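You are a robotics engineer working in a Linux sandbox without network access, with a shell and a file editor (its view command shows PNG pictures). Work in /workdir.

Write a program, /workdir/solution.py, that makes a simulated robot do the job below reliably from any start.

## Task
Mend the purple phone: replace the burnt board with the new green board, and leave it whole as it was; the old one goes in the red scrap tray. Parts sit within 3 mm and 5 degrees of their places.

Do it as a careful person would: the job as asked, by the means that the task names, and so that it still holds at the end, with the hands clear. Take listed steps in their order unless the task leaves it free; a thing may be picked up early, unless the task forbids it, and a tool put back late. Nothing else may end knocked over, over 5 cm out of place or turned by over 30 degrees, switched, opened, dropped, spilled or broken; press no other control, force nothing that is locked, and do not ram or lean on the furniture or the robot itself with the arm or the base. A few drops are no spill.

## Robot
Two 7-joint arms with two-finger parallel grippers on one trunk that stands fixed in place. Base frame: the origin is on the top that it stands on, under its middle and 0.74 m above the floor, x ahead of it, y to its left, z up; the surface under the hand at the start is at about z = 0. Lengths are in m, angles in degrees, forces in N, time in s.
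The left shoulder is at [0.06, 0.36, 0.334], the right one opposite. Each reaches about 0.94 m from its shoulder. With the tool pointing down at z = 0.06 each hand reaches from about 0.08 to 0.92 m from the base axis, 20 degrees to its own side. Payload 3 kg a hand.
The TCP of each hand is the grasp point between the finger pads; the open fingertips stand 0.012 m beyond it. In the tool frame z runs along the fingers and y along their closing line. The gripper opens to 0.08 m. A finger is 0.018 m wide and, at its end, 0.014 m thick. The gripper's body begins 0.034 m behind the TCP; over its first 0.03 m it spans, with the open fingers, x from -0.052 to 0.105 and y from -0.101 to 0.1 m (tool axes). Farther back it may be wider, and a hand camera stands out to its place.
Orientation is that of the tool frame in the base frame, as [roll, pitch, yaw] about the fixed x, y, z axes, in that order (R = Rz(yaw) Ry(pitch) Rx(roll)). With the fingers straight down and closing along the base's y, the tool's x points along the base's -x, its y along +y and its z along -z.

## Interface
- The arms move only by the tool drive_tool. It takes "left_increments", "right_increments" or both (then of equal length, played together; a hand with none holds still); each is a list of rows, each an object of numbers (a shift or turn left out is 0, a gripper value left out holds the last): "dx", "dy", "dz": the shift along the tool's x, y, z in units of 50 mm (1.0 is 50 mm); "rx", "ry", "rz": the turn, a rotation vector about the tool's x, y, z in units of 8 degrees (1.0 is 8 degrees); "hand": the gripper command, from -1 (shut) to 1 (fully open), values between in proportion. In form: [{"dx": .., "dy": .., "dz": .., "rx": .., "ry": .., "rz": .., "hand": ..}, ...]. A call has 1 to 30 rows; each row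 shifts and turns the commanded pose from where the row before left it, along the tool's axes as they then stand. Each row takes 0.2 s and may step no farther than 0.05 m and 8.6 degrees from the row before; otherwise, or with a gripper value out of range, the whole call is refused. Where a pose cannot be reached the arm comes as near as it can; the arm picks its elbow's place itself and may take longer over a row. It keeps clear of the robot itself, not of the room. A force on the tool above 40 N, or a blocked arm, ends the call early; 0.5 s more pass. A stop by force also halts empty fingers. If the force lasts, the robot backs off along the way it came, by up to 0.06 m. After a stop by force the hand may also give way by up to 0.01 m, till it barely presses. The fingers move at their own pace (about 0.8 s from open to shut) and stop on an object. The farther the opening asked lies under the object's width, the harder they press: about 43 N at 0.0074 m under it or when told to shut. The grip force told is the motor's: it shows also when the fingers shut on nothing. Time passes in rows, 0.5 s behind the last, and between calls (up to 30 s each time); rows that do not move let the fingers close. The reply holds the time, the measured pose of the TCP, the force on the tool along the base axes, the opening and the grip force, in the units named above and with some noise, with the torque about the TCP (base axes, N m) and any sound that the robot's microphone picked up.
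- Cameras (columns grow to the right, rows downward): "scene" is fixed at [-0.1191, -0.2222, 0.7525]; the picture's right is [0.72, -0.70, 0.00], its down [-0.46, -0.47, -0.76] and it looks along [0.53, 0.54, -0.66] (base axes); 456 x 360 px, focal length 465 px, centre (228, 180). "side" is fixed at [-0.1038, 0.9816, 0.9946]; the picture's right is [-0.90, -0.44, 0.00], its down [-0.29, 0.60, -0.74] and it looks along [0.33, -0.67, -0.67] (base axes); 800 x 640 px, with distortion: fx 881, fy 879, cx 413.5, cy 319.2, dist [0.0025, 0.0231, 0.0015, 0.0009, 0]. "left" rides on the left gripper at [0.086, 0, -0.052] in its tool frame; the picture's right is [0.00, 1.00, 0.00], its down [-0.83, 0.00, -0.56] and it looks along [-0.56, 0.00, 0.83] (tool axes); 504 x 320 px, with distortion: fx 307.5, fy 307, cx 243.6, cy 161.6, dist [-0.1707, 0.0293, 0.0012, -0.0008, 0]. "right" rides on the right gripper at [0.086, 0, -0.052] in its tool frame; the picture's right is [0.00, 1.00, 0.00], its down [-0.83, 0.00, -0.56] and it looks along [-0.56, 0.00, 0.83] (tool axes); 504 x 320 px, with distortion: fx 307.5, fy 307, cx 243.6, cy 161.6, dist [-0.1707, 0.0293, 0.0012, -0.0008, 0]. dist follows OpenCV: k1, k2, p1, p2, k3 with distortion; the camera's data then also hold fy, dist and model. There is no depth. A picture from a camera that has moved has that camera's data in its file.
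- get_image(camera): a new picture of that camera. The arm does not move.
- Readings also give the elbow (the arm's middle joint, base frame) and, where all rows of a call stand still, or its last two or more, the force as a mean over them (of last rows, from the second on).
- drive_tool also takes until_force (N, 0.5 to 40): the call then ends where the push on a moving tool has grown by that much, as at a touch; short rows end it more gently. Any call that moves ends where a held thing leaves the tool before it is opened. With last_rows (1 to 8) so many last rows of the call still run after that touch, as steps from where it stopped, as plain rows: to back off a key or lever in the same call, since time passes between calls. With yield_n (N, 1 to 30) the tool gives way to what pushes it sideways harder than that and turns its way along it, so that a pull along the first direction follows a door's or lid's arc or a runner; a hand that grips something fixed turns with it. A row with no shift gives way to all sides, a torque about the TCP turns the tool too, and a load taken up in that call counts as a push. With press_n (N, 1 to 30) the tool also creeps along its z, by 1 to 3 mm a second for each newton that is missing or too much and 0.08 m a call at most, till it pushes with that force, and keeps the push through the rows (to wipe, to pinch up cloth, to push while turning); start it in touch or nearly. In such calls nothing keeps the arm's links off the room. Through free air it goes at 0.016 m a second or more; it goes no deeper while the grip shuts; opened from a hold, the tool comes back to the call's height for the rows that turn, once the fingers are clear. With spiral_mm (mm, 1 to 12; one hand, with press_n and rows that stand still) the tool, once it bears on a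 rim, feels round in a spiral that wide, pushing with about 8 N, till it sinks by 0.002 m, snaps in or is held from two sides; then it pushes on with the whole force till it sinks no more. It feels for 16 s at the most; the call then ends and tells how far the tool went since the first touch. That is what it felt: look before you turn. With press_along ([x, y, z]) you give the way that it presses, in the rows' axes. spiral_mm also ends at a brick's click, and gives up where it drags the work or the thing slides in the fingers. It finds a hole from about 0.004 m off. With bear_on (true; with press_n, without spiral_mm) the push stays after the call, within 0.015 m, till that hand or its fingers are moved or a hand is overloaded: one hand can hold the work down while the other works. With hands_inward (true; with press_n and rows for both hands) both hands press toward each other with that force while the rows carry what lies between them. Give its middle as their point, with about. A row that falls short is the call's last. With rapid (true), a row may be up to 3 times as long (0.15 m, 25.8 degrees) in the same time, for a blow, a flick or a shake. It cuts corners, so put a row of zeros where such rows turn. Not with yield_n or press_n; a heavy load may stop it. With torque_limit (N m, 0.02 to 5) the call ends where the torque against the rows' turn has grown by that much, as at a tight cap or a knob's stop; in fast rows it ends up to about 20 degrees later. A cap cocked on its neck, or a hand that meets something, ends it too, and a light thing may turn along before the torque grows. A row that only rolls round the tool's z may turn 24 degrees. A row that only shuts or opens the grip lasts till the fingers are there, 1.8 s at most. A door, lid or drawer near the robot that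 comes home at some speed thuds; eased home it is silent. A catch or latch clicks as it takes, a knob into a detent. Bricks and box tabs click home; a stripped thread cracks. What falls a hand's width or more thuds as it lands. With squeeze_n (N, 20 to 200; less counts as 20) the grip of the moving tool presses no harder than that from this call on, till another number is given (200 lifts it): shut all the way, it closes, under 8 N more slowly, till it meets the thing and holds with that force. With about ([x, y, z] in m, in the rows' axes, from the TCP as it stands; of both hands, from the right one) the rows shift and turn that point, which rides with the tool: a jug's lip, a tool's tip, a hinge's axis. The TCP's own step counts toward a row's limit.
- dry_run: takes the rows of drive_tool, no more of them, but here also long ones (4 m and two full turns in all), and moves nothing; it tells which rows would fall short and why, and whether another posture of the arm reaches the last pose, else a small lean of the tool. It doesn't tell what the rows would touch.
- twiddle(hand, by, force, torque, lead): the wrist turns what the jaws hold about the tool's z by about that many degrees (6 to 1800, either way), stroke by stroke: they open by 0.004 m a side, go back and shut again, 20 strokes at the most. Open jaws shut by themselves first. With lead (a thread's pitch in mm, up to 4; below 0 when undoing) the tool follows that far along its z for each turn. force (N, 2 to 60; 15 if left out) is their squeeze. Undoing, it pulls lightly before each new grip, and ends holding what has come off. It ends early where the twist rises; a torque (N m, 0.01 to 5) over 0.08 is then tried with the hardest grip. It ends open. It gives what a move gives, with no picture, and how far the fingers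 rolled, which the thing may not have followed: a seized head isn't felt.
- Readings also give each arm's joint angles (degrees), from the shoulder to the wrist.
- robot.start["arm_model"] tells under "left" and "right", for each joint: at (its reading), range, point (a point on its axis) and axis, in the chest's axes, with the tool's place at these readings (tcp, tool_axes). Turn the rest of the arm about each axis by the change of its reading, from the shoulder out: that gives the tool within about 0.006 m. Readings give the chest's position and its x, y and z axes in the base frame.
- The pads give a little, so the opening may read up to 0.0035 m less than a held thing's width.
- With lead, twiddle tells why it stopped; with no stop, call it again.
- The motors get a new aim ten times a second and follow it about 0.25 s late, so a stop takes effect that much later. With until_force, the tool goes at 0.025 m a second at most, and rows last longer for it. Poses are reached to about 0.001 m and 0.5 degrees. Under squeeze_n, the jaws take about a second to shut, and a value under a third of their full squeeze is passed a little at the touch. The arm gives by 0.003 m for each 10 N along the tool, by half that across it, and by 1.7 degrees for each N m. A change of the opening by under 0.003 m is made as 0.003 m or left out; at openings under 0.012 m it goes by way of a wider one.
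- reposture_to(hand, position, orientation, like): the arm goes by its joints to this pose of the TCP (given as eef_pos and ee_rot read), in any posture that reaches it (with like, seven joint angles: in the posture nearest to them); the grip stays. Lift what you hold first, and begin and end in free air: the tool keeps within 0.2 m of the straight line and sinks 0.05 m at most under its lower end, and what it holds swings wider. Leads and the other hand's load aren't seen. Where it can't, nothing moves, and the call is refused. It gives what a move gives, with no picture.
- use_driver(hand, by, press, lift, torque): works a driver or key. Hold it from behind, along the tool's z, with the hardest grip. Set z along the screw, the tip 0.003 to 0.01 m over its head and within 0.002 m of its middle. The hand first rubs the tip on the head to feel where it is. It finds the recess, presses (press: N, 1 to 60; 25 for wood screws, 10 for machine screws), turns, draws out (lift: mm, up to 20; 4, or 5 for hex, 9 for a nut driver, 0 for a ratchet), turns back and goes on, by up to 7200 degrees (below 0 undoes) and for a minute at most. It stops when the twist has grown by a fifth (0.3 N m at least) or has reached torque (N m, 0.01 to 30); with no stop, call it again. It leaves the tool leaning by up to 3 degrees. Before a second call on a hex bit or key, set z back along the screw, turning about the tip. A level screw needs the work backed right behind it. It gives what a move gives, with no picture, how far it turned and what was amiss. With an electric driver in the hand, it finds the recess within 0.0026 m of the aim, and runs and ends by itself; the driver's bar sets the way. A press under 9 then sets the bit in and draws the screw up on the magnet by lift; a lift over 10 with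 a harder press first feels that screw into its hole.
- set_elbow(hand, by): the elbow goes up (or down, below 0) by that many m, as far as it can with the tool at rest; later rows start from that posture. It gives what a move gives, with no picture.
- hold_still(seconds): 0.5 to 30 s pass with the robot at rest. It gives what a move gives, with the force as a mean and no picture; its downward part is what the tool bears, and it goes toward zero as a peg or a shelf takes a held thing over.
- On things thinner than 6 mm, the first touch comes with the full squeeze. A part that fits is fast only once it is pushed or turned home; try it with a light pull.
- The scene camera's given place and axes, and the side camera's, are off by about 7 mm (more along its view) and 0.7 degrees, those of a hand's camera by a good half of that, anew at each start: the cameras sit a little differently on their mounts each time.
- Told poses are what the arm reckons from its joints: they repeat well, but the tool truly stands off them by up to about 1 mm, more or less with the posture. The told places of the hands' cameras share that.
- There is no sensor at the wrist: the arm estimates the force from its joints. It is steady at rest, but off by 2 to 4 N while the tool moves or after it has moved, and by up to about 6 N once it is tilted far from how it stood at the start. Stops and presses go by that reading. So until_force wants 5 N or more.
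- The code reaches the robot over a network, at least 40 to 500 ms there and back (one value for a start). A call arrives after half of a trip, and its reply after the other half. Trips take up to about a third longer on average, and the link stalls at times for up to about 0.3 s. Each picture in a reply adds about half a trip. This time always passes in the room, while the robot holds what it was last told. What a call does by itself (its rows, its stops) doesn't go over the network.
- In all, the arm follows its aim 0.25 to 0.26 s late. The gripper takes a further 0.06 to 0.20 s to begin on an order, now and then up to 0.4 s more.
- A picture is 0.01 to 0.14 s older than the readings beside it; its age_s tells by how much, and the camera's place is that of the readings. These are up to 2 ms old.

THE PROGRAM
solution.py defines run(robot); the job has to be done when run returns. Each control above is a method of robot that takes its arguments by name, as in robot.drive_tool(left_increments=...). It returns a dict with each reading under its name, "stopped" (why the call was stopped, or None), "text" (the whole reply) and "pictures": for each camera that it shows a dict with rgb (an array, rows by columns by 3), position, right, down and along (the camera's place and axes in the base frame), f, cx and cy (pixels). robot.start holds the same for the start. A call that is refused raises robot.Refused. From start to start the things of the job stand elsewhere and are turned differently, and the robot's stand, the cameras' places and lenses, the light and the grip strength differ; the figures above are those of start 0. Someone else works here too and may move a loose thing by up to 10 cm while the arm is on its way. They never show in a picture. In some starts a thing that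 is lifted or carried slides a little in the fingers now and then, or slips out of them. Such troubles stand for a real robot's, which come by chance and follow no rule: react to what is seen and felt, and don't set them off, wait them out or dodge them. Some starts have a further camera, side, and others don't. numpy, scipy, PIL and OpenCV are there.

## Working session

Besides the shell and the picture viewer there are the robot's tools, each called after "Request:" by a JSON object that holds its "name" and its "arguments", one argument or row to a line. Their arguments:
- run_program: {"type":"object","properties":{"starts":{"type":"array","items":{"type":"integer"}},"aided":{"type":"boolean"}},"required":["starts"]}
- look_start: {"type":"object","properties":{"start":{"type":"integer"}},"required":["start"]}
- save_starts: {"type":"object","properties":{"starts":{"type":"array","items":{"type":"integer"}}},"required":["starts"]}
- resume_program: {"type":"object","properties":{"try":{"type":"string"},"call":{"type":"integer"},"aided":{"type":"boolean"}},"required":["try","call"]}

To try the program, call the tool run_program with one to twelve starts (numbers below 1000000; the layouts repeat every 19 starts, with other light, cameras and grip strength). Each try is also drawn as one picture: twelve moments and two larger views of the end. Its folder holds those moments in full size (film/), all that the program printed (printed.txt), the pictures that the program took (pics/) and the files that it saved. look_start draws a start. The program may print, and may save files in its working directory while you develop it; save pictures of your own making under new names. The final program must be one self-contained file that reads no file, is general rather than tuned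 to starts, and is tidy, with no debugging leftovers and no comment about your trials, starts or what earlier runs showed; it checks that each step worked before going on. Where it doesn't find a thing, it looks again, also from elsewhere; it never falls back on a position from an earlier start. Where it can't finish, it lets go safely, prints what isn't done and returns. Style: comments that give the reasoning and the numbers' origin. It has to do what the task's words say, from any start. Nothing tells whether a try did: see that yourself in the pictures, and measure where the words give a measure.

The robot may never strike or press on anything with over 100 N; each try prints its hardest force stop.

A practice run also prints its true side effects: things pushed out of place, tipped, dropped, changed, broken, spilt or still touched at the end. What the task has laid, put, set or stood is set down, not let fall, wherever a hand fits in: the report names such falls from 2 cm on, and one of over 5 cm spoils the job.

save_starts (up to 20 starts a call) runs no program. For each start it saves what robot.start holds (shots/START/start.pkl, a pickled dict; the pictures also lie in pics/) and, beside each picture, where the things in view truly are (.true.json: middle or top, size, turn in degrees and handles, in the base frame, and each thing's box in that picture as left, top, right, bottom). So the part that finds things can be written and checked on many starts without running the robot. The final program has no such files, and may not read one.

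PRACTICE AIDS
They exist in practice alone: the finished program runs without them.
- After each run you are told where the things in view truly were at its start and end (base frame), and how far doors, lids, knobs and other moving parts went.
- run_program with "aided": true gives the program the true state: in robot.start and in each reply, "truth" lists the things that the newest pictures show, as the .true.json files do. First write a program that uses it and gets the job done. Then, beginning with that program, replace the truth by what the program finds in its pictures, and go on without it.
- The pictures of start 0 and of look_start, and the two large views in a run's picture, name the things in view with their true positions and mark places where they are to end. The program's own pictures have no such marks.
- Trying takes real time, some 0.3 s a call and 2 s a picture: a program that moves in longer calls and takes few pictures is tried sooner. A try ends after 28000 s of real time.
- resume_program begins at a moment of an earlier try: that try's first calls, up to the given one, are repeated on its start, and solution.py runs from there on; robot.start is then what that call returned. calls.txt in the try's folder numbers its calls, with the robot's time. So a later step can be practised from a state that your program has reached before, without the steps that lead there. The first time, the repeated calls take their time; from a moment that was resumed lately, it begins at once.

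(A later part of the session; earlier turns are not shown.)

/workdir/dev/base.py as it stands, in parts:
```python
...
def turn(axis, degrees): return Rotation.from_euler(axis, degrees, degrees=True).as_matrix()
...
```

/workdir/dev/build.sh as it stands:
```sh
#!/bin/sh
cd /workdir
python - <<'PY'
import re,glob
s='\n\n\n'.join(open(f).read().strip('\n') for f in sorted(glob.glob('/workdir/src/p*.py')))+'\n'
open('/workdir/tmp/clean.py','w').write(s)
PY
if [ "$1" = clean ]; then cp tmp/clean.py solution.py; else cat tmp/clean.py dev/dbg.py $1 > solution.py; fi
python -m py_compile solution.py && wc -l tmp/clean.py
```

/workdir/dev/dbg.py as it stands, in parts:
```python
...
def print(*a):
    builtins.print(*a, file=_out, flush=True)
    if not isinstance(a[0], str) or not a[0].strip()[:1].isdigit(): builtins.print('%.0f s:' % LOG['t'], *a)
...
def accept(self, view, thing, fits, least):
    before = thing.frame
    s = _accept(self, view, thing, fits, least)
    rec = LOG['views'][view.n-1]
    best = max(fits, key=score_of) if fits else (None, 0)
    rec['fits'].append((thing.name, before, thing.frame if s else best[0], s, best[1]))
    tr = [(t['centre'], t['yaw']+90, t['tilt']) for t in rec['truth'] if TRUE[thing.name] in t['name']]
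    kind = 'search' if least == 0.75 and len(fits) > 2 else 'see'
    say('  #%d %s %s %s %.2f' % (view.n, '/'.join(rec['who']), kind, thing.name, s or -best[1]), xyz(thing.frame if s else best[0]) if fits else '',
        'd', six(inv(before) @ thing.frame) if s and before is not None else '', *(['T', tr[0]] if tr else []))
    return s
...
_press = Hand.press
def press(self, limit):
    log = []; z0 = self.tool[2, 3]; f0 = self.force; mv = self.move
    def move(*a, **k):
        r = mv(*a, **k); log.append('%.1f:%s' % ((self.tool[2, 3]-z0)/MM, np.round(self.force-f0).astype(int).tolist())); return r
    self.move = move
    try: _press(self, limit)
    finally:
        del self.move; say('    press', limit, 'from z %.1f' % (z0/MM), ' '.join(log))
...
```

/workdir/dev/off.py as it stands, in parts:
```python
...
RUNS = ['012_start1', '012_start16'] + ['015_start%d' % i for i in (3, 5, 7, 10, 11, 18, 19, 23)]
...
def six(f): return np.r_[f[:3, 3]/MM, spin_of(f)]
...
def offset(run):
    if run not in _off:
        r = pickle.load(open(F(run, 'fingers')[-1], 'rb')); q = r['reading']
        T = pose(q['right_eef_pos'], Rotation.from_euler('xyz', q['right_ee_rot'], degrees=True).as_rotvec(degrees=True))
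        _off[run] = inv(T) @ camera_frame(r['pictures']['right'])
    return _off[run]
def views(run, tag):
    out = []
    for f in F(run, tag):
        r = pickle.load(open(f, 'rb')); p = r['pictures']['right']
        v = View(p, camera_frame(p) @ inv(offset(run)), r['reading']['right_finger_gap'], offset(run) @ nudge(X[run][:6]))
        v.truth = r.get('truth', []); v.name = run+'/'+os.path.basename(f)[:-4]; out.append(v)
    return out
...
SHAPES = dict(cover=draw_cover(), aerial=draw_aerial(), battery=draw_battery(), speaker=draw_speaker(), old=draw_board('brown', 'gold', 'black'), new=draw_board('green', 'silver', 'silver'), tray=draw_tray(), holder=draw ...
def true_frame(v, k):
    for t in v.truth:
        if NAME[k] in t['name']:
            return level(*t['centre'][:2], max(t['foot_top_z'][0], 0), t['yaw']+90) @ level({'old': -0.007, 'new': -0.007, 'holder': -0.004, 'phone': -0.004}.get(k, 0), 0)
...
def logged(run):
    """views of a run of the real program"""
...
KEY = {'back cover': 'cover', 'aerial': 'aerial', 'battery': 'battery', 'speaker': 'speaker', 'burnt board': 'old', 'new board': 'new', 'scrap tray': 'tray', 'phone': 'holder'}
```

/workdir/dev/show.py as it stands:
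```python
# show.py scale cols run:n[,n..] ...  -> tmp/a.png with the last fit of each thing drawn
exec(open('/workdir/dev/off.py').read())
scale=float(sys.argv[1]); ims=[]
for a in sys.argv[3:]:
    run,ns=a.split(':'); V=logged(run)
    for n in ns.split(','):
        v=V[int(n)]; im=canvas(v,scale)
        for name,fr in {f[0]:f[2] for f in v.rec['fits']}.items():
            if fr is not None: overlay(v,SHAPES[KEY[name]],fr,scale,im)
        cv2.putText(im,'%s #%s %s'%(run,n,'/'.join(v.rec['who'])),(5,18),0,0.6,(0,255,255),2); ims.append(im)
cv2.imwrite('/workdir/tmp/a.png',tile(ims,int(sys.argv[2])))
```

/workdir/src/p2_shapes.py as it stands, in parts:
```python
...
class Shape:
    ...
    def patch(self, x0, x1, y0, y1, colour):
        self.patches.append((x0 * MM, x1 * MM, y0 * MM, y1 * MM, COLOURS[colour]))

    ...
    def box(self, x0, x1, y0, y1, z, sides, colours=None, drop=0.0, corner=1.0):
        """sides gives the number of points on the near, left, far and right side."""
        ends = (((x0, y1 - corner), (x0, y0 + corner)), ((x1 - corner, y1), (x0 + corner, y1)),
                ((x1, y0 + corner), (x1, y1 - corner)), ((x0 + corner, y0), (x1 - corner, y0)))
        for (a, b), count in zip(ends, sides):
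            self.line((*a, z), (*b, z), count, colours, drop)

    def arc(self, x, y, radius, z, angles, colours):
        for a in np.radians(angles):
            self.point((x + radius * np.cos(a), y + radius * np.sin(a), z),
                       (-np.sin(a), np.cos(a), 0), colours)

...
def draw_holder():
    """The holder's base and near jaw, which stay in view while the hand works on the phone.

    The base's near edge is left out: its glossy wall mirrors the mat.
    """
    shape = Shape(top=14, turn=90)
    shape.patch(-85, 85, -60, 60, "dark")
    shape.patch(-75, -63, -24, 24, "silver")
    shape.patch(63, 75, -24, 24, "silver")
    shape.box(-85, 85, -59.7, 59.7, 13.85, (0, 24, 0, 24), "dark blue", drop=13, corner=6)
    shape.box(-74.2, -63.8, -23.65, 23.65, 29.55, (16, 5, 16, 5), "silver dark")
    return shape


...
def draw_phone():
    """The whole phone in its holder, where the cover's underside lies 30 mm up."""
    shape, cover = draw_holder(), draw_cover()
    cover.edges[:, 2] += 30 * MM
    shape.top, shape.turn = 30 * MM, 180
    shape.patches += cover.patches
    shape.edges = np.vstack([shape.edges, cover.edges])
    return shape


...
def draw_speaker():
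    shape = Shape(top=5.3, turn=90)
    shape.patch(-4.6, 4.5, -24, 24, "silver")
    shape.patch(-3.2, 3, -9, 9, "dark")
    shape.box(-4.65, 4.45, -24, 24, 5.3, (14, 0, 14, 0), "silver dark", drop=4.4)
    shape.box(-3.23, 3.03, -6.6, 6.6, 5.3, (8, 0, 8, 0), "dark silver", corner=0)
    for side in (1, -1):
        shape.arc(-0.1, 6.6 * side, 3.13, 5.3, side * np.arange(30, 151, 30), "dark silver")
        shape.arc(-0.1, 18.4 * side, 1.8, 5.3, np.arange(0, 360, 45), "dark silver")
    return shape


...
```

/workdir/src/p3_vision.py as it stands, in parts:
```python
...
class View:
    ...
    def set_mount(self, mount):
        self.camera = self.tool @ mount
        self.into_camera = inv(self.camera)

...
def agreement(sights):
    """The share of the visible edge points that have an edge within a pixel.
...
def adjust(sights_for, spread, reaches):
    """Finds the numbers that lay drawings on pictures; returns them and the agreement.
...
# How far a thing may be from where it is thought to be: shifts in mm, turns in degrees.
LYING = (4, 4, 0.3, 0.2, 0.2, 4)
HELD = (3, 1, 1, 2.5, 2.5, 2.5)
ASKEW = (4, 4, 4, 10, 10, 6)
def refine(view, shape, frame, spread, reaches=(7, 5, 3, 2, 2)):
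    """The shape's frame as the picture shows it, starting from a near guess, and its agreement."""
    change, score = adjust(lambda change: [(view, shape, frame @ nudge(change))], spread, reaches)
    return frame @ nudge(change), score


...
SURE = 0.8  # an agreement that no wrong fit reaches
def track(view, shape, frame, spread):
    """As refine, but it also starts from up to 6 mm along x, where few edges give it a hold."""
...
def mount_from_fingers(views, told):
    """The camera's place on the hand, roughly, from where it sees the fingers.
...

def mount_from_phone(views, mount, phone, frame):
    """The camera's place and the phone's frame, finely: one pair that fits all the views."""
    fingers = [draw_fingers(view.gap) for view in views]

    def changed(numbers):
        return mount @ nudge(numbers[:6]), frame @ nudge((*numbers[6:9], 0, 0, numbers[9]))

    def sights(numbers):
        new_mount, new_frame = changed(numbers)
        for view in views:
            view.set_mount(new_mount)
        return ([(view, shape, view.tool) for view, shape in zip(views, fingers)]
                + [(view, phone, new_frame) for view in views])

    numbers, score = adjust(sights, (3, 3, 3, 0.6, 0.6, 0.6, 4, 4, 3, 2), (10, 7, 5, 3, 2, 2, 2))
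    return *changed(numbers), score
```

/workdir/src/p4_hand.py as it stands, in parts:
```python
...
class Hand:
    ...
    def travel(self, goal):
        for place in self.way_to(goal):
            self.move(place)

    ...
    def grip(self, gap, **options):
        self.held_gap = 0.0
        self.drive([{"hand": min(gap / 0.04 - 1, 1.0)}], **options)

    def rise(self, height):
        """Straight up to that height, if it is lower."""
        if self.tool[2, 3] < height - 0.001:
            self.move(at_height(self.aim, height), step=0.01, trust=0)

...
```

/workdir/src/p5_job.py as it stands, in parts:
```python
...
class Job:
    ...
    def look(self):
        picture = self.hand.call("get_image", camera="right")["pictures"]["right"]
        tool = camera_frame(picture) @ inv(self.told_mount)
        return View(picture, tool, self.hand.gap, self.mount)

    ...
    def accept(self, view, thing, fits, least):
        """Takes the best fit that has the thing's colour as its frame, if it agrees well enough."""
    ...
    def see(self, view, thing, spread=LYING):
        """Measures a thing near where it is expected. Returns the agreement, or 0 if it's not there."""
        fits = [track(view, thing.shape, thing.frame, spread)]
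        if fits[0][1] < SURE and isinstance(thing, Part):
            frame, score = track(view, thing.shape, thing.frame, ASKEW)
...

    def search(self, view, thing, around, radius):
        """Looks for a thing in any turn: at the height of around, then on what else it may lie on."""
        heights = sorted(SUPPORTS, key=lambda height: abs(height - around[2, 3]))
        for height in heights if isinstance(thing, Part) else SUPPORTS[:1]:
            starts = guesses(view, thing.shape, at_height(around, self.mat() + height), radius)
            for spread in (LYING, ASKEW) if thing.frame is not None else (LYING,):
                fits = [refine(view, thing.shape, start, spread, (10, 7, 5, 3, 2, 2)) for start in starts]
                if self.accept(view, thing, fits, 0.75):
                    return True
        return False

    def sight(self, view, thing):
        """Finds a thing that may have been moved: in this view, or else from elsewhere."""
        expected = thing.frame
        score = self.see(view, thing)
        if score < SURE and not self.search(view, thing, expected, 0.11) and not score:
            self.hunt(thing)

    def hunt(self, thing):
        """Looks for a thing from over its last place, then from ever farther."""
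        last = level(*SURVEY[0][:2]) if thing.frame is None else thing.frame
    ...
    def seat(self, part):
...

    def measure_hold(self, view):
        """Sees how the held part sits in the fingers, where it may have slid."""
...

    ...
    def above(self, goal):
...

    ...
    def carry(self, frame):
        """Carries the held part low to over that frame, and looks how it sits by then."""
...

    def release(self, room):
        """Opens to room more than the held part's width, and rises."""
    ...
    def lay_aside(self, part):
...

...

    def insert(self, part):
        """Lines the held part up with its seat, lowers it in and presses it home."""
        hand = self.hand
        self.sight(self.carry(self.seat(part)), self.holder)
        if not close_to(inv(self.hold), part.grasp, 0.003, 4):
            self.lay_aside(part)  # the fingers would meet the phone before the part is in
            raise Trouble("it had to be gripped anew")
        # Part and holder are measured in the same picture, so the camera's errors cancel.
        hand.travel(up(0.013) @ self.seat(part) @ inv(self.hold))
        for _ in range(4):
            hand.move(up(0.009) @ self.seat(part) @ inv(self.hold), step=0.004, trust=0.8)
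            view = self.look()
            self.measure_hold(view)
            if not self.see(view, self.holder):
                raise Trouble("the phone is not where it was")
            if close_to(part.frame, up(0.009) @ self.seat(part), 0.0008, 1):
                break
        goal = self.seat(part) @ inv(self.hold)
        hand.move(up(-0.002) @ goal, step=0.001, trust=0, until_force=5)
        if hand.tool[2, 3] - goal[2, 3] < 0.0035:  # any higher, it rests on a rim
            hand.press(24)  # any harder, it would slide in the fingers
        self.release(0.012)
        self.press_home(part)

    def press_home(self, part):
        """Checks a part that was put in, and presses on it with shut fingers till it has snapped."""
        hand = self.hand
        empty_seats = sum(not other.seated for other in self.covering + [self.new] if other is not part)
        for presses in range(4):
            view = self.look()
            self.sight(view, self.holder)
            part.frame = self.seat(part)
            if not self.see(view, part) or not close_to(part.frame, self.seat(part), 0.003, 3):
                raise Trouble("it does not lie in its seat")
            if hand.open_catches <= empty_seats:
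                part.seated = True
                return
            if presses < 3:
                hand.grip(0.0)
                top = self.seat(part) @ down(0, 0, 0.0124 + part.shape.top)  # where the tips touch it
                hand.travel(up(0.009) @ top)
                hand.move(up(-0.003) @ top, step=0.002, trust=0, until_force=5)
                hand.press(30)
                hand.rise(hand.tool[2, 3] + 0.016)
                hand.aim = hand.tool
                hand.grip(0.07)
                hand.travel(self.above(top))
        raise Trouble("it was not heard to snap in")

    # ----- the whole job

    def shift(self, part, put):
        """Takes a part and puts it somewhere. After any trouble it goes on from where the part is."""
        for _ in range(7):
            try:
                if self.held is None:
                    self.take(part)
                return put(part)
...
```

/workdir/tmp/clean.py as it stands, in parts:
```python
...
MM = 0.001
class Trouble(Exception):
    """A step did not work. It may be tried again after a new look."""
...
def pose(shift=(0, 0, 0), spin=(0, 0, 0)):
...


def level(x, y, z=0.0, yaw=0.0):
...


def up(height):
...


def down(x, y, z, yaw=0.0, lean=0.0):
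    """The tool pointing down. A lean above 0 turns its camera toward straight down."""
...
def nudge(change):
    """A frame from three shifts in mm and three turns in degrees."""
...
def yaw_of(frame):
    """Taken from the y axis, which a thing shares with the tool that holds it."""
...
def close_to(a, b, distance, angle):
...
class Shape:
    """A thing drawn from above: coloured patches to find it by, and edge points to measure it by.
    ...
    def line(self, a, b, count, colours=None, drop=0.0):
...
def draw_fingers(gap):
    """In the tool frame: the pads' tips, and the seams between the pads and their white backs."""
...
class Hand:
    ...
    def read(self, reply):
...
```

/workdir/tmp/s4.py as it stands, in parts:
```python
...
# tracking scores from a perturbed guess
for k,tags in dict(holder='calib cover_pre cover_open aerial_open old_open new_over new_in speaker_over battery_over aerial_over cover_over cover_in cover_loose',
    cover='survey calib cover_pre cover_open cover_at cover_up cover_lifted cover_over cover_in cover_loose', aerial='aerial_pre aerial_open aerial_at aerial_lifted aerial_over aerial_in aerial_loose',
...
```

```bash
cd /workdir; cat > tmp/s6.py <<'EOF'
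exec(open('/workdir/dev/off.py').read())
def bundle(views, mount, phone, frame, free):
    fingers = [draw_fingers(view.gap) for view in views]
    def sights(numbers):
        for view in views: view.set_mount(mount @ nudge(numbers[:6]))
        return ([(view, shape, view.tool) for view, shape in zip(views, fingers)]
                + [(view, phone, frame @ level(*(shift*MM), numbers[6])) for view, shift in zip(views, numbers[7:].reshape(-1,3))])
    numbers, score = adjust(sights, (3,3,3,.6,.6,.6,2)+(3,)*3*len(views), (10,7,5,3,2,2,2))
    return mount @ nudge(numbers[:6]), numbers[7:].reshape(-1,3), score
def holds(vs, m):
    R=[]
    for v,k in vs:
        v.set_mount(m); M,s=track(v,SHAPES[k],v.tool@inv(down(0,0,.013)),HELD); R.append(six(down(0,0,.013)@inv(v.tool)@M))
    return np.median(R,0)
for run in ('017_start0','017_start2','017_start4'):
    V=logged(run); cs=[V[i] for i in (4,5,6,7)]; m=V[8].mount; frame=V[8].rec['fits'][0][1]
    hv=[(v,KEY[v.rec['held']]) for v in V.values() if v.rec['who']==['take'] and v.rec['held']!='speaker' and abs(yaw_of(v.tool))<90]
    print(run,'fingers',[np.round(six(inv(v.tool)@refine(v,draw_fingers(v.gap),v.tool,(2,2,2,.01,.01,.01))[0])[:3],2).tolist() for v in (V[8],V[9],V[10])],'hold',holds(hv,m))
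    m2,sh,s=bundle(cs,m,SHAPES['phone'],frame,0)
    print('   free',round(s,2),six(inv(m)@m2),sh.round(1).tolist(),'hold',holds(hv,m2))
for run in RUNS:
    vs=views(run,'survey'); m=mount_from_fingers(vs,offset(run)); cs=views(run,'calib')
    m1,f,s1=mount_from_phone(cs,m,SHAPES['phone'],true_frame(cs[-1],'phone'))
    m2,sh,s=bundle(cs,m,SHAPES['phone'],f,0)
    hv=[(v,k) for k in ('cover','aerial','battery') for t in('_up','_over') for v in views(run,k+t)]
    print(run.ljust(12),round(s1,2),holds(hv,m1),round(s,2),holds(hv,m2),six(inv(m1)@m2))
EOF
OMP_NUM_THREADS=1 python tmp/s6.py; python dev/show.py 2 2 017_start0:25,26,30,12
```

```text
017_start0 fingers [[1.37, 0.83, -1.19], [1.39, 0.83, -1.05], [1.46, 0.83, -1.25]] hold [-0.47  0.78 -0.17 -0.07  0.   -0.25]
   free 0.97 [-0.89  0.4   1.74 -0.03 -0.01 -0.1 ] [[1.5, -0.9, -0.9], [0.4, -1.1, -1.4], [0.8, -1.4, -1.3], [1.6, -0.0, -1.1]] hold [ 0.73 -0.08 -1.16 -0.08  0.09 -0.03]
017_start2 fingers [[1.4, -0.91, -1.01], [1.4, -0.91, -1.14], [1.64, -0.92, -1.22]] hold [ 0.41 -0.96 -0.55  0.02 -0.49  0.11]
   free 0.96 [ 0.92  0.58  1.61  0.02 -0.03 -0.03] [[1.2, 0.8, -1.2], [0.5, 0.9, -1.3], [1.6, 0.0, -1.1], [0.9, 1.5, -1.1]] hold [ 1.61 -0.07 -1.48 -0.01 -0.4   0.12]
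017_start4 fingers [[1.45, 0.92, -1.14], [1.44, 0.92, -1.33], [1.68, 0.93, -1.36]] hold [ 0.28  0.89  0.48 -0.04 -0.15  0.05]
   free 0.98 [-0.93  0.52  1.67  0.01 -0.    0.01] [[1.5, -0.9, -0.9], [0.4, -0.9, -1.3], [0.7, -1.5, -1.3], [1.6, -0.2, -1.1]] hold [ 1.56 -0.03 -0.54  0.01 -0.24  0.05]
012_start1   0.94 [ 0.41 -0.01 -0.55  0.19 -0.56  0.18] 0.98 [ 0.32 -0.05 -0.55  0.1  -0.35  0.06] [ 0.26  0.26 -0.17  0.19 -0.16  0.04]
012_start16  0.94 [ 1.1  -0.18 -0.42  0.02 -0.91 -0.03] 0.96 [ 0.95 -0.02 -0.35  0.22 -0.69 -0.08] [ 0.23  0.24 -0.27  0.22 -0.    0.12]
015_start3   0.91 [ 0.8  -0.08 -0.66  0.05 -0.38 -0.08] 0.96 [ 0.68 -0.07 -0.64  0.16 -0.14 -0.  ] [-0.25  0.45 -0.26  0.29  0.14  0.03]
015_start5   0.93 [-0.35 -0.64  0.09  0.23 -0.12  0.06] 0.97 [ 0.67  0.04 -0.73  0.12 -0.12  0.05] [ 0.8   0.5   1.31  0.06 -0.08 -0.07]
015_start7   0.9 [-0.9  -0.8  -0.04  0.25 -0.43  0.15] 0.94 [ 0.29 -0.03 -0.92  0.11 -0.55  0.03] [ 1.12  0.29  1.54 -0.13 -0.22 -0.02]
015_start10  0.92 [-0.55  0.52 -0.21  0.15 -0.48  0.04] 0.97 [ 0.16 -0.01 -0.71  0.19 -0.58  0.19] [-0.79  0.36  0.83  0.04  0.14 -0.07]
015_start11  0.9 [-0.42  0.17  0.07  0.1  -0.48  0.08] 0.96 [ 0.7  -0.09 -0.72  0.14 -0.58 -0.04] [ 0.01  0.28  1.4  -0.12 -0.1   0.14]
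015_start18  0.94 [ 0.33 -0.15 -1.37 -0.17 -0.12  0.08] 0.95 [ 0.34 -0.04 -1.32 -0.1  -0.02 -0.09] [ 0.3   0.22 -0.1   0.1  -0.05  0.17]
015_start19  0.95 [ 0.08 -0.13 -0.8   0.06 -0.85 -0.04] 0.96 [ 0.11 -0.08 -0.83  0.11 -0.82 -0.01] [-0.08  0.02  0.04  0.01  0.07 -0.  ]
015_start23  0.9 [-0.88  0.97  0.34  0.12 -0.58  0.05] 0.96 [ 0.59 -0.03 -0.72  0.12 -0.51  0.08] [-1.01  0.84  1.61  0.18 -0.01  0.  ]
```

View /workdir/tmp/a.png

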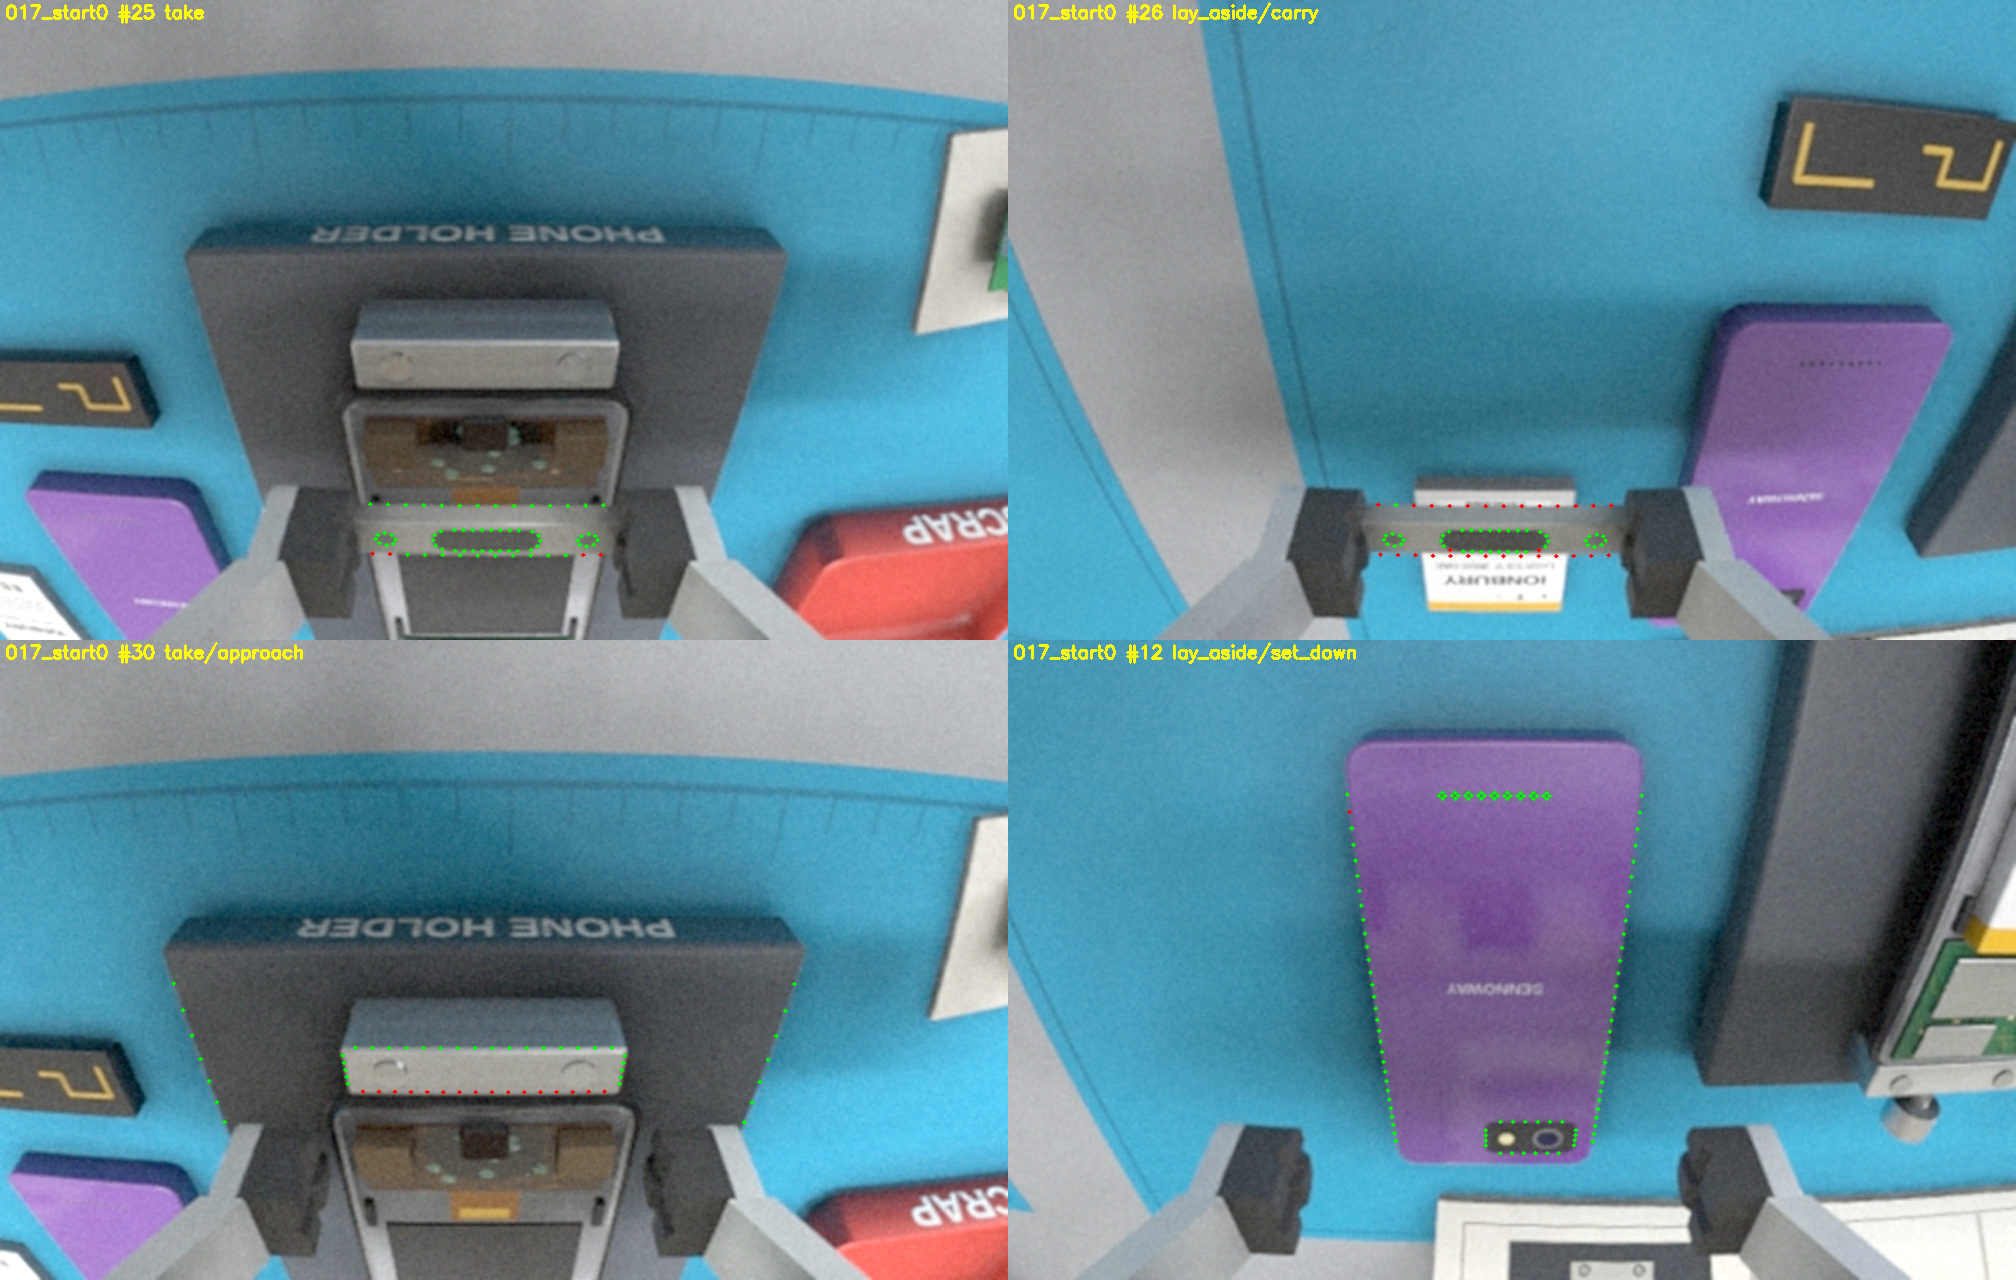

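```bash
cd /workdir; python - <<'EOF'
s=open('src/p3_vision.py').read()
a=s.index('def mount_from_phone')
s=s[:a]+'''def mount_from_phone(views, mount, phone, frame):
    """The camera's place on the hand and the phone's frame, finely, and their agreement.

    The fingers fix the camera's place, and the level phone fixes its turn. The phone may shift
    from view to view, as the tool truly stands up to 1 mm off each told pose.
    """
    fingers = [draw_fingers(view.gap) for view in views]

    def sights(numbers):
        found = []
        for view, shape, shift in zip(views, fingers, numbers[7:].reshape(-1, 3)):
            view.set_mount(mount @ nudge(numbers[:6]))
            found += [(view, shape, view.tool), (view, phone, frame @ level(*shift * MM, numbers[6]))]
        return found

    spread = (3, 3, 3, 0.6, 0.6, 0.6, 2) + (3, 3, 3) * len(views)
    numbers, score = adjust(sights, spread, (10, 7, 5, 3, 2, 2, 2))
    shift = numbers[7:].reshape(-1, 3).mean(0)
    return mount @ nudge(numbers[:6]), frame @ level(*shift * MM, numbers[6]), score
'''
open('src/p3_vision.py','w').write(s)
EOF
cat > tmp/s7.py <<'EOF'
exec(open('/workdir/dev/off.py').read())
def make(seam,tipz):
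    def draw_fingers(gap):
        shape, half = Shape(), gap / 2 / MM
        shape.line((9, half + 7.5, tipz), (9, half + 2, tipz), 5, "black silver")
        shape.line((9, -half - 2, tipz), (9, -half - 7.5, tipz), 5, "black silver")
        shape.line((9, half + seam, -2), (9, half + seam, 8), 8, "black white")
        shape.line((9, -half - seam, 8), (9, -half - seam, -2), 8, "black white")
        return shape
    return draw_fingers
D=[]
for run in ('017_start0','017_start2','017_start4'):
    V=logged(run); D.append(([V[i] for i in (1,2,3)],[V[i] for i in (4,5,6,7)],V[1].mount))
for run in RUNS: D.append((views(run,'survey'),views(run,'calib'),offset(run)))
for seam,tipz in ((8.76,9.5),(8.4,9.5),(8.4,9.2)):
    draw_fingers=make(seam,tipz); R=[]
    for vs,cs,off in D:
        m=mount_from_fingers(vs,off); T=true_frame(cs[0],'phone')
        m1,f,s=mount_from_phone(cs,m,SHAPES['phone'],T@level(.002,-.002))
        R.append(np.r_[six(inv(T)@f)[[0,1,2,5]],s])
    R=np.array(R); print(seam,tipz,'mean',R.mean(0),'sd',R.std(0),'min score',R[:,4].min()); print(R[:,2])
EOF
OMP_NUM_THREADS=1 python tmp/s7.py
```

```text
8.76 9.5 mean [ 0.59 -0.11 -0.48  0.    0.96] sd [0.29 0.33 0.3  0.09 0.01] min score 0.9418103448275862
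[-0.49 -0.57 -1.17 -0.17 -0.1  -0.1  -0.46 -0.47 -0.68 -0.35 -0.87 -0.18 -0.65]
8.4 9.5 mean [ 1.04 -0.11 -0.96  0.01  0.96] sd [0.29 0.33 0.31 0.09 0.01] min score 0.9428879310344828
[-1.03 -1.02 -1.65 -0.64 -0.5  -0.61 -0.96 -0.93 -1.11 -0.84 -1.36 -0.66 -1.14]
8.4 9.2 mean [ 1.07 -0.11 -0.66  0.01  0.96] sd [0.29 0.33 0.31 0.09 0.01] min score 0.9428879310344828
[-0.73 -0.72 -1.36 -0.34 -0.21 -0.31 -0.67 -0.64 -0.81 -0.55 -1.07 -0.37 -0.85]
```

```bash
cd /workdir; tail -25 src/p3_vision.py; sed -i 's/for seam,tipz in .*/for seam,tipz in ((9.15,9.5),):/' tmp/s7.py; OMP_NUM_THREADS=1 python tmp/s7.py
```

```text
        if best[1] < 0.95:
            change, score = adjust(sights, (5, 5, 10, 0.1, 0.1, 0.4), (20, 14, 10, 6, 4, 2))
            best = max(best, (start @ nudge(change), score), key=score_of)
    return best[0]


def mount_from_phone(views, mount, phone, frame):
    """The camera's place on the hand and the phone's frame, finely, and their agreement.

    The fingers fix the camera's place, and the level phone fixes its turn. The phone may shift
    from view to view, as the tool truly stands up to 1 mm off each told pose.
    """
    fingers = [draw_fingers(view.gap) for view in views]

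    def sights(numbers):
        found = []
        for view, shape, shift in zip(views, fingers, numbers[7:].reshape(-1, 3)):
            view.set_mount(mount @ nudge(numbers[:6]))
            found += [(view, shape, view.tool), (view, phone, frame @ level(*shift * MM, numbers[6]))]
        return found

    spread = (3, 3, 3, 0.6, 0.6, 0.6, 2) + (3, 3, 3) * len(views)
    numbers, score = adjust(sights, spread, (10, 7, 5, 3, 2, 2, 2))
    shift = numbers[7:].reshape(-1, 3).mean(0)
    return mount @ nudge(numbers[:6]), frame @ level(*shift * MM, numbers[6]), score
9.15 9.5 mean [ 0.1  -0.11  0.03 -0.    0.96] sd [0.28 0.33 0.3  0.09 0.01] min score 0.9418103448275862
[ 0.09 -0.09 -0.64  0.35  0.33  0.46  0.08  0.02 -0.23  0.17 -0.34  0.33 -0.13]
```

```bash
cd /workdir; python - <<'EOF'
def edit(path, pairs):
    s=open(path).read()
    for a,b in pairs:
        assert s.count(a)>=1, (path,a)
        s=s.replace(a,b)
    open(path,'w').write(s)
edit('src/p2_shapes.py',[('8.76','9.15'),
 ('shape = Shape(top=14, turn=90)','shape = Shape(top=14, slack=1.5, turn=90)  # the jaw\'s edges are rounded'),
 ('shape.top, shape.turn = 30 * MM, 180','shape.top, shape.slack, shape.turn = 30 * MM, 1, 180')])
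edit('src/p3_vision.py',[('LYING = (4, 4, 0.3, 0.2, 0.2, 4)','LYING = (4, 4, 0.3, 0.05, 0.05, 4)'),('HELD = (3, 1, 1, 2.5, 2.5, 2.5)','HELD = (3, 0.5, 1, 0.3, 0.4, 0.7)')])
s=open('src/p4_hand.py').read()
a=s.index('    def press(self')
s=s[:a]+'''    def press(self, limit, catches):
        """From a touch, pushes down till only so many catches are open, with limit N more at most.

        The arm gives 0.3 mm a newton along the tool, so a step of 1.2 mm adds 4 N. Across it
        gives half that; following that give lets the part slide into its seat. Afterwards the
        push is eased to a few N but not lifted, or the fingers would pull the part out again.
        """
        rest, floor = self.force, self.tool[2, 3] - 0.006
        for _ in range(20):
            load = self.force - rest
            if self.open_catches <= catches or load[2] > limit or self.tool[2, 3] < floor:
                break
            self.move(level(*load[:2] * 0.15 * MM, -1.2 * MM) @ self.aim, trust=0)
        for _ in range(3):
            load = self.force - rest
            if load[2] > 7:
                ease = level(*load[:2] * 0.12 * MM, (load[2] - 3) * 0.3 * MM)
                self.move(ease @ self.aim, step=0.002, trust=0)
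'''
open('src/p4_hand.py','w').write(s)
s=open('src/p5_job.py').read()
a=s.index('    def insert(self'); b=s.index('    # ----- the whole job')
s=s[:a]+'''    def insert(self, part):
        """Lines the held part up with its seat, lowers it in and presses it home."""
        hand = self.hand
        if not any(other.seated for other in self.parts):
            hand.open_catches = self.empty_seats(part) + 1  # whatever was heard so far
        if self.held_well():
            self.sight(self.carry(self.seat(part)), self.holder)
        if not self.held_well():
            self.lay_aside(part)
            raise Trouble("it has to be gripped anew")
        # Part and holder are measured in the same picture, so the camera's errors cancel.
        hand.travel(up(0.013) @ self.seat(part) @ inv(self.hold))
        for _ in range(3):
            hand.move(up(0.009) @ self.seat(part) @ inv(self.hold), step=0.004, trust=0.8)
            view = self.look()
            self.measure_hold(view)
            if not self.see(view, self.holder):
                raise Trouble("the phone is not where it was")
            if close_to(part.frame, up(0.009) @ self.seat(part), 0.002, 1.5):
                break
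        goal = self.seat(part) @ inv(self.hold)
        hand.move(up(-0.002) @ goal, step=0.001, trust=0, until_force=5)
        if hand.tool[2, 3] - goal[2, 3] < 0.0035:  # any higher, it rests on a rim
            hand.press(24, self.empty_seats(part))  # any harder, it would slide in the fingers
        self.release(0.012)
        self.press_home(part)

    def held_well(self):
        """With another grasp, the fingers might meet the phone before the part is in."""
        return close_to(inv(self.hold), self.held.grasp, 0.003, 4)

    def empty_seats(self, part):
        """The catches that are to stay open once this part is in."""
        return sum(not other.seated for other in self.covering + [self.new] if other is not part)

    def press_home(self, part):
        """Checks a part that was put in, and presses on it with shut fingers till it has snapped."""
        hand = self.hand
        for presses in range(4):
            view = self.look()
            self.sight(view, self.holder)
            part.frame = self.seat(part)
            if not self.see(view, part) or not close_to(part.frame, self.seat(part), 0.003, 3):
                raise Trouble("it does not lie in its seat")
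            if hand.open_catches <= self.empty_seats(part):
                part.seated = True
                return
            if presses < 3:
                hand.grip(0.0)
                top = self.seat(part) @ down(0, 0, 0.0124 + part.shape.top)  # where the tips touch it
                hand.travel(up(0.009) @ top)
                hand.move(up(-0.003) @ top, step=0.002, trust=0, until_force=5)
                hand.press(30, self.empty_seats(part))
                hand.rise(hand.tool[2, 3] + 0.016)
                hand.aim = hand.tool
                hand.grip(0.07)
                hand.travel(self.above(top))
        raise Trouble("it was not heard to snap in")

'''+s[b:]
open('src/p5_job.py','w').write(s)
edit('src/p5_job.py',[('def search(self, view, thing, around, radius):','def search(self, view, thing, around, radius, least=0.75):'),
 ('if self.accept(view, thing, fits, 0.75):','if self.accept(view, thing, fits, least):'),
 ('''        expected = thing.frame
        score = self.see(view, thing)
        if score < SURE and not self.search(view, thing, expected, 0.11) and not score:
            self.hunt(thing)
''','''        score = self.see(view, thing)
        if score < SURE:
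            found = self.search(view, thing, thing.frame, 0.11, max(0.75, score + 0.1))
            if not score and not found:
                self.hunt(thing)
''')])
edit('dev/dbg.py',[('def press(self, limit):','def press(self, limit, catches):'),('_press(self, limit)','_press(self, limit, catches)'),("least == 0.75 and len(fits) > 2","len(fits) > 2")])
EOF
cat > tmp/s8.py <<'EOF'
exec(open('/workdir/dev/off.py').read())
def spk(col):
    shape = Shape(top=5.3, turn=90)
    shape.patch(-4.6, 4.5, -24, 24, "silver")
    shape.box(-4.65, 4.45, -24, 24, 5.3, (14, 0, 14, 0), col, drop=4.4)
    shape.box(-3.23, 3.03, -6.6, 6.6, 5.3, (8, 0, 8, 0), "dark silver", corner=0)
    for side in (1, -1):
        shape.arc(-0.1, 6.6 * side, 3.13, 5.3, side * np.arange(30, 151, 30), "dark silver")
        shape.arc(-0.1, 18.4 * side, 1.8, 5.3, np.arange(0, 360, 45), "dark silver")
    return shape
for tag in 'pre open up carry put find hover at lifted over in loose done'.split():
    R=[]
    for run in RUNS:
        for v in views(run,'speaker_'+tag):
            T=true_frame(v,'speaker')
            if T is None: continue
            r=[track(v,spk(c),T@level(.001,0),HELD if tag in('up','carry','lifted','over','in') else LYING) for c in ('silver dark',None)]
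            R.append((r[0][1],r[1][1],six(inv(r[0][0])@r[1][0])[0]))
    R=np.array(R); print(tag,np.sort(R[:,0])[[0,1,len(R)//2]],np.sort(R[:,1])[[0,1,len(R)//2]],'dx',np.abs(R[:,2]).max().round(2))
EOF
OMP_NUM_THREADS=1 python tmp/s8.py
```

```text
pre [0.91 0.91 0.91] [0.91 0.91 0.91] dx 0.0
open [0.9  0.91 0.91] [0.9  0.91 0.91] dx 0.0
up [0.89 0.9  0.91] [0.91 0.96 0.97] dx 0.07
carry [0.44 0.49 0.59] [0.76 0.8  0.87] dx 0.75
put [0.99 1.   1.  ] [1. 1. 1.] dx 0.04
find [1. 1. 1.] [1. 1. 1.] dx 0.02
hover [0.89 0.94 0.99] [0.91 1.   1.  ] dx 0.03
at [0.96 1.   1.  ] [0.99 1.   1.  ] dx 0.01
lifted [0.64 0.7  0.76] [0.8  0.86 0.9 ] dx 0.33
over [0.96 0.96 0.96] [0.96 0.96 0.97] dx 0.04
in [0.9  0.9  0.91] [0.87 0.9  0.97] dx 0.09
loose [0.91 0.91 0.93] [0.91 0.91 0.93] dx 0.0
done [0.9  0.91 0.91] [0.9  0.91 0.91] dx 0.0
```

```bash
cd /workdir; sed -i 's/shape.box(-4.65, 4.45, -24, 24, 5.3, (14, 0, 14, 0), "silver dark", drop=4.4)/shape.box(-4.65, 4.45, -24, 24, 5.3, (14, 0, 14, 0), drop=4.4)/' src/p2_shapes.py; dev/build.sh
```

```text
1092 tmp/clean.py
```

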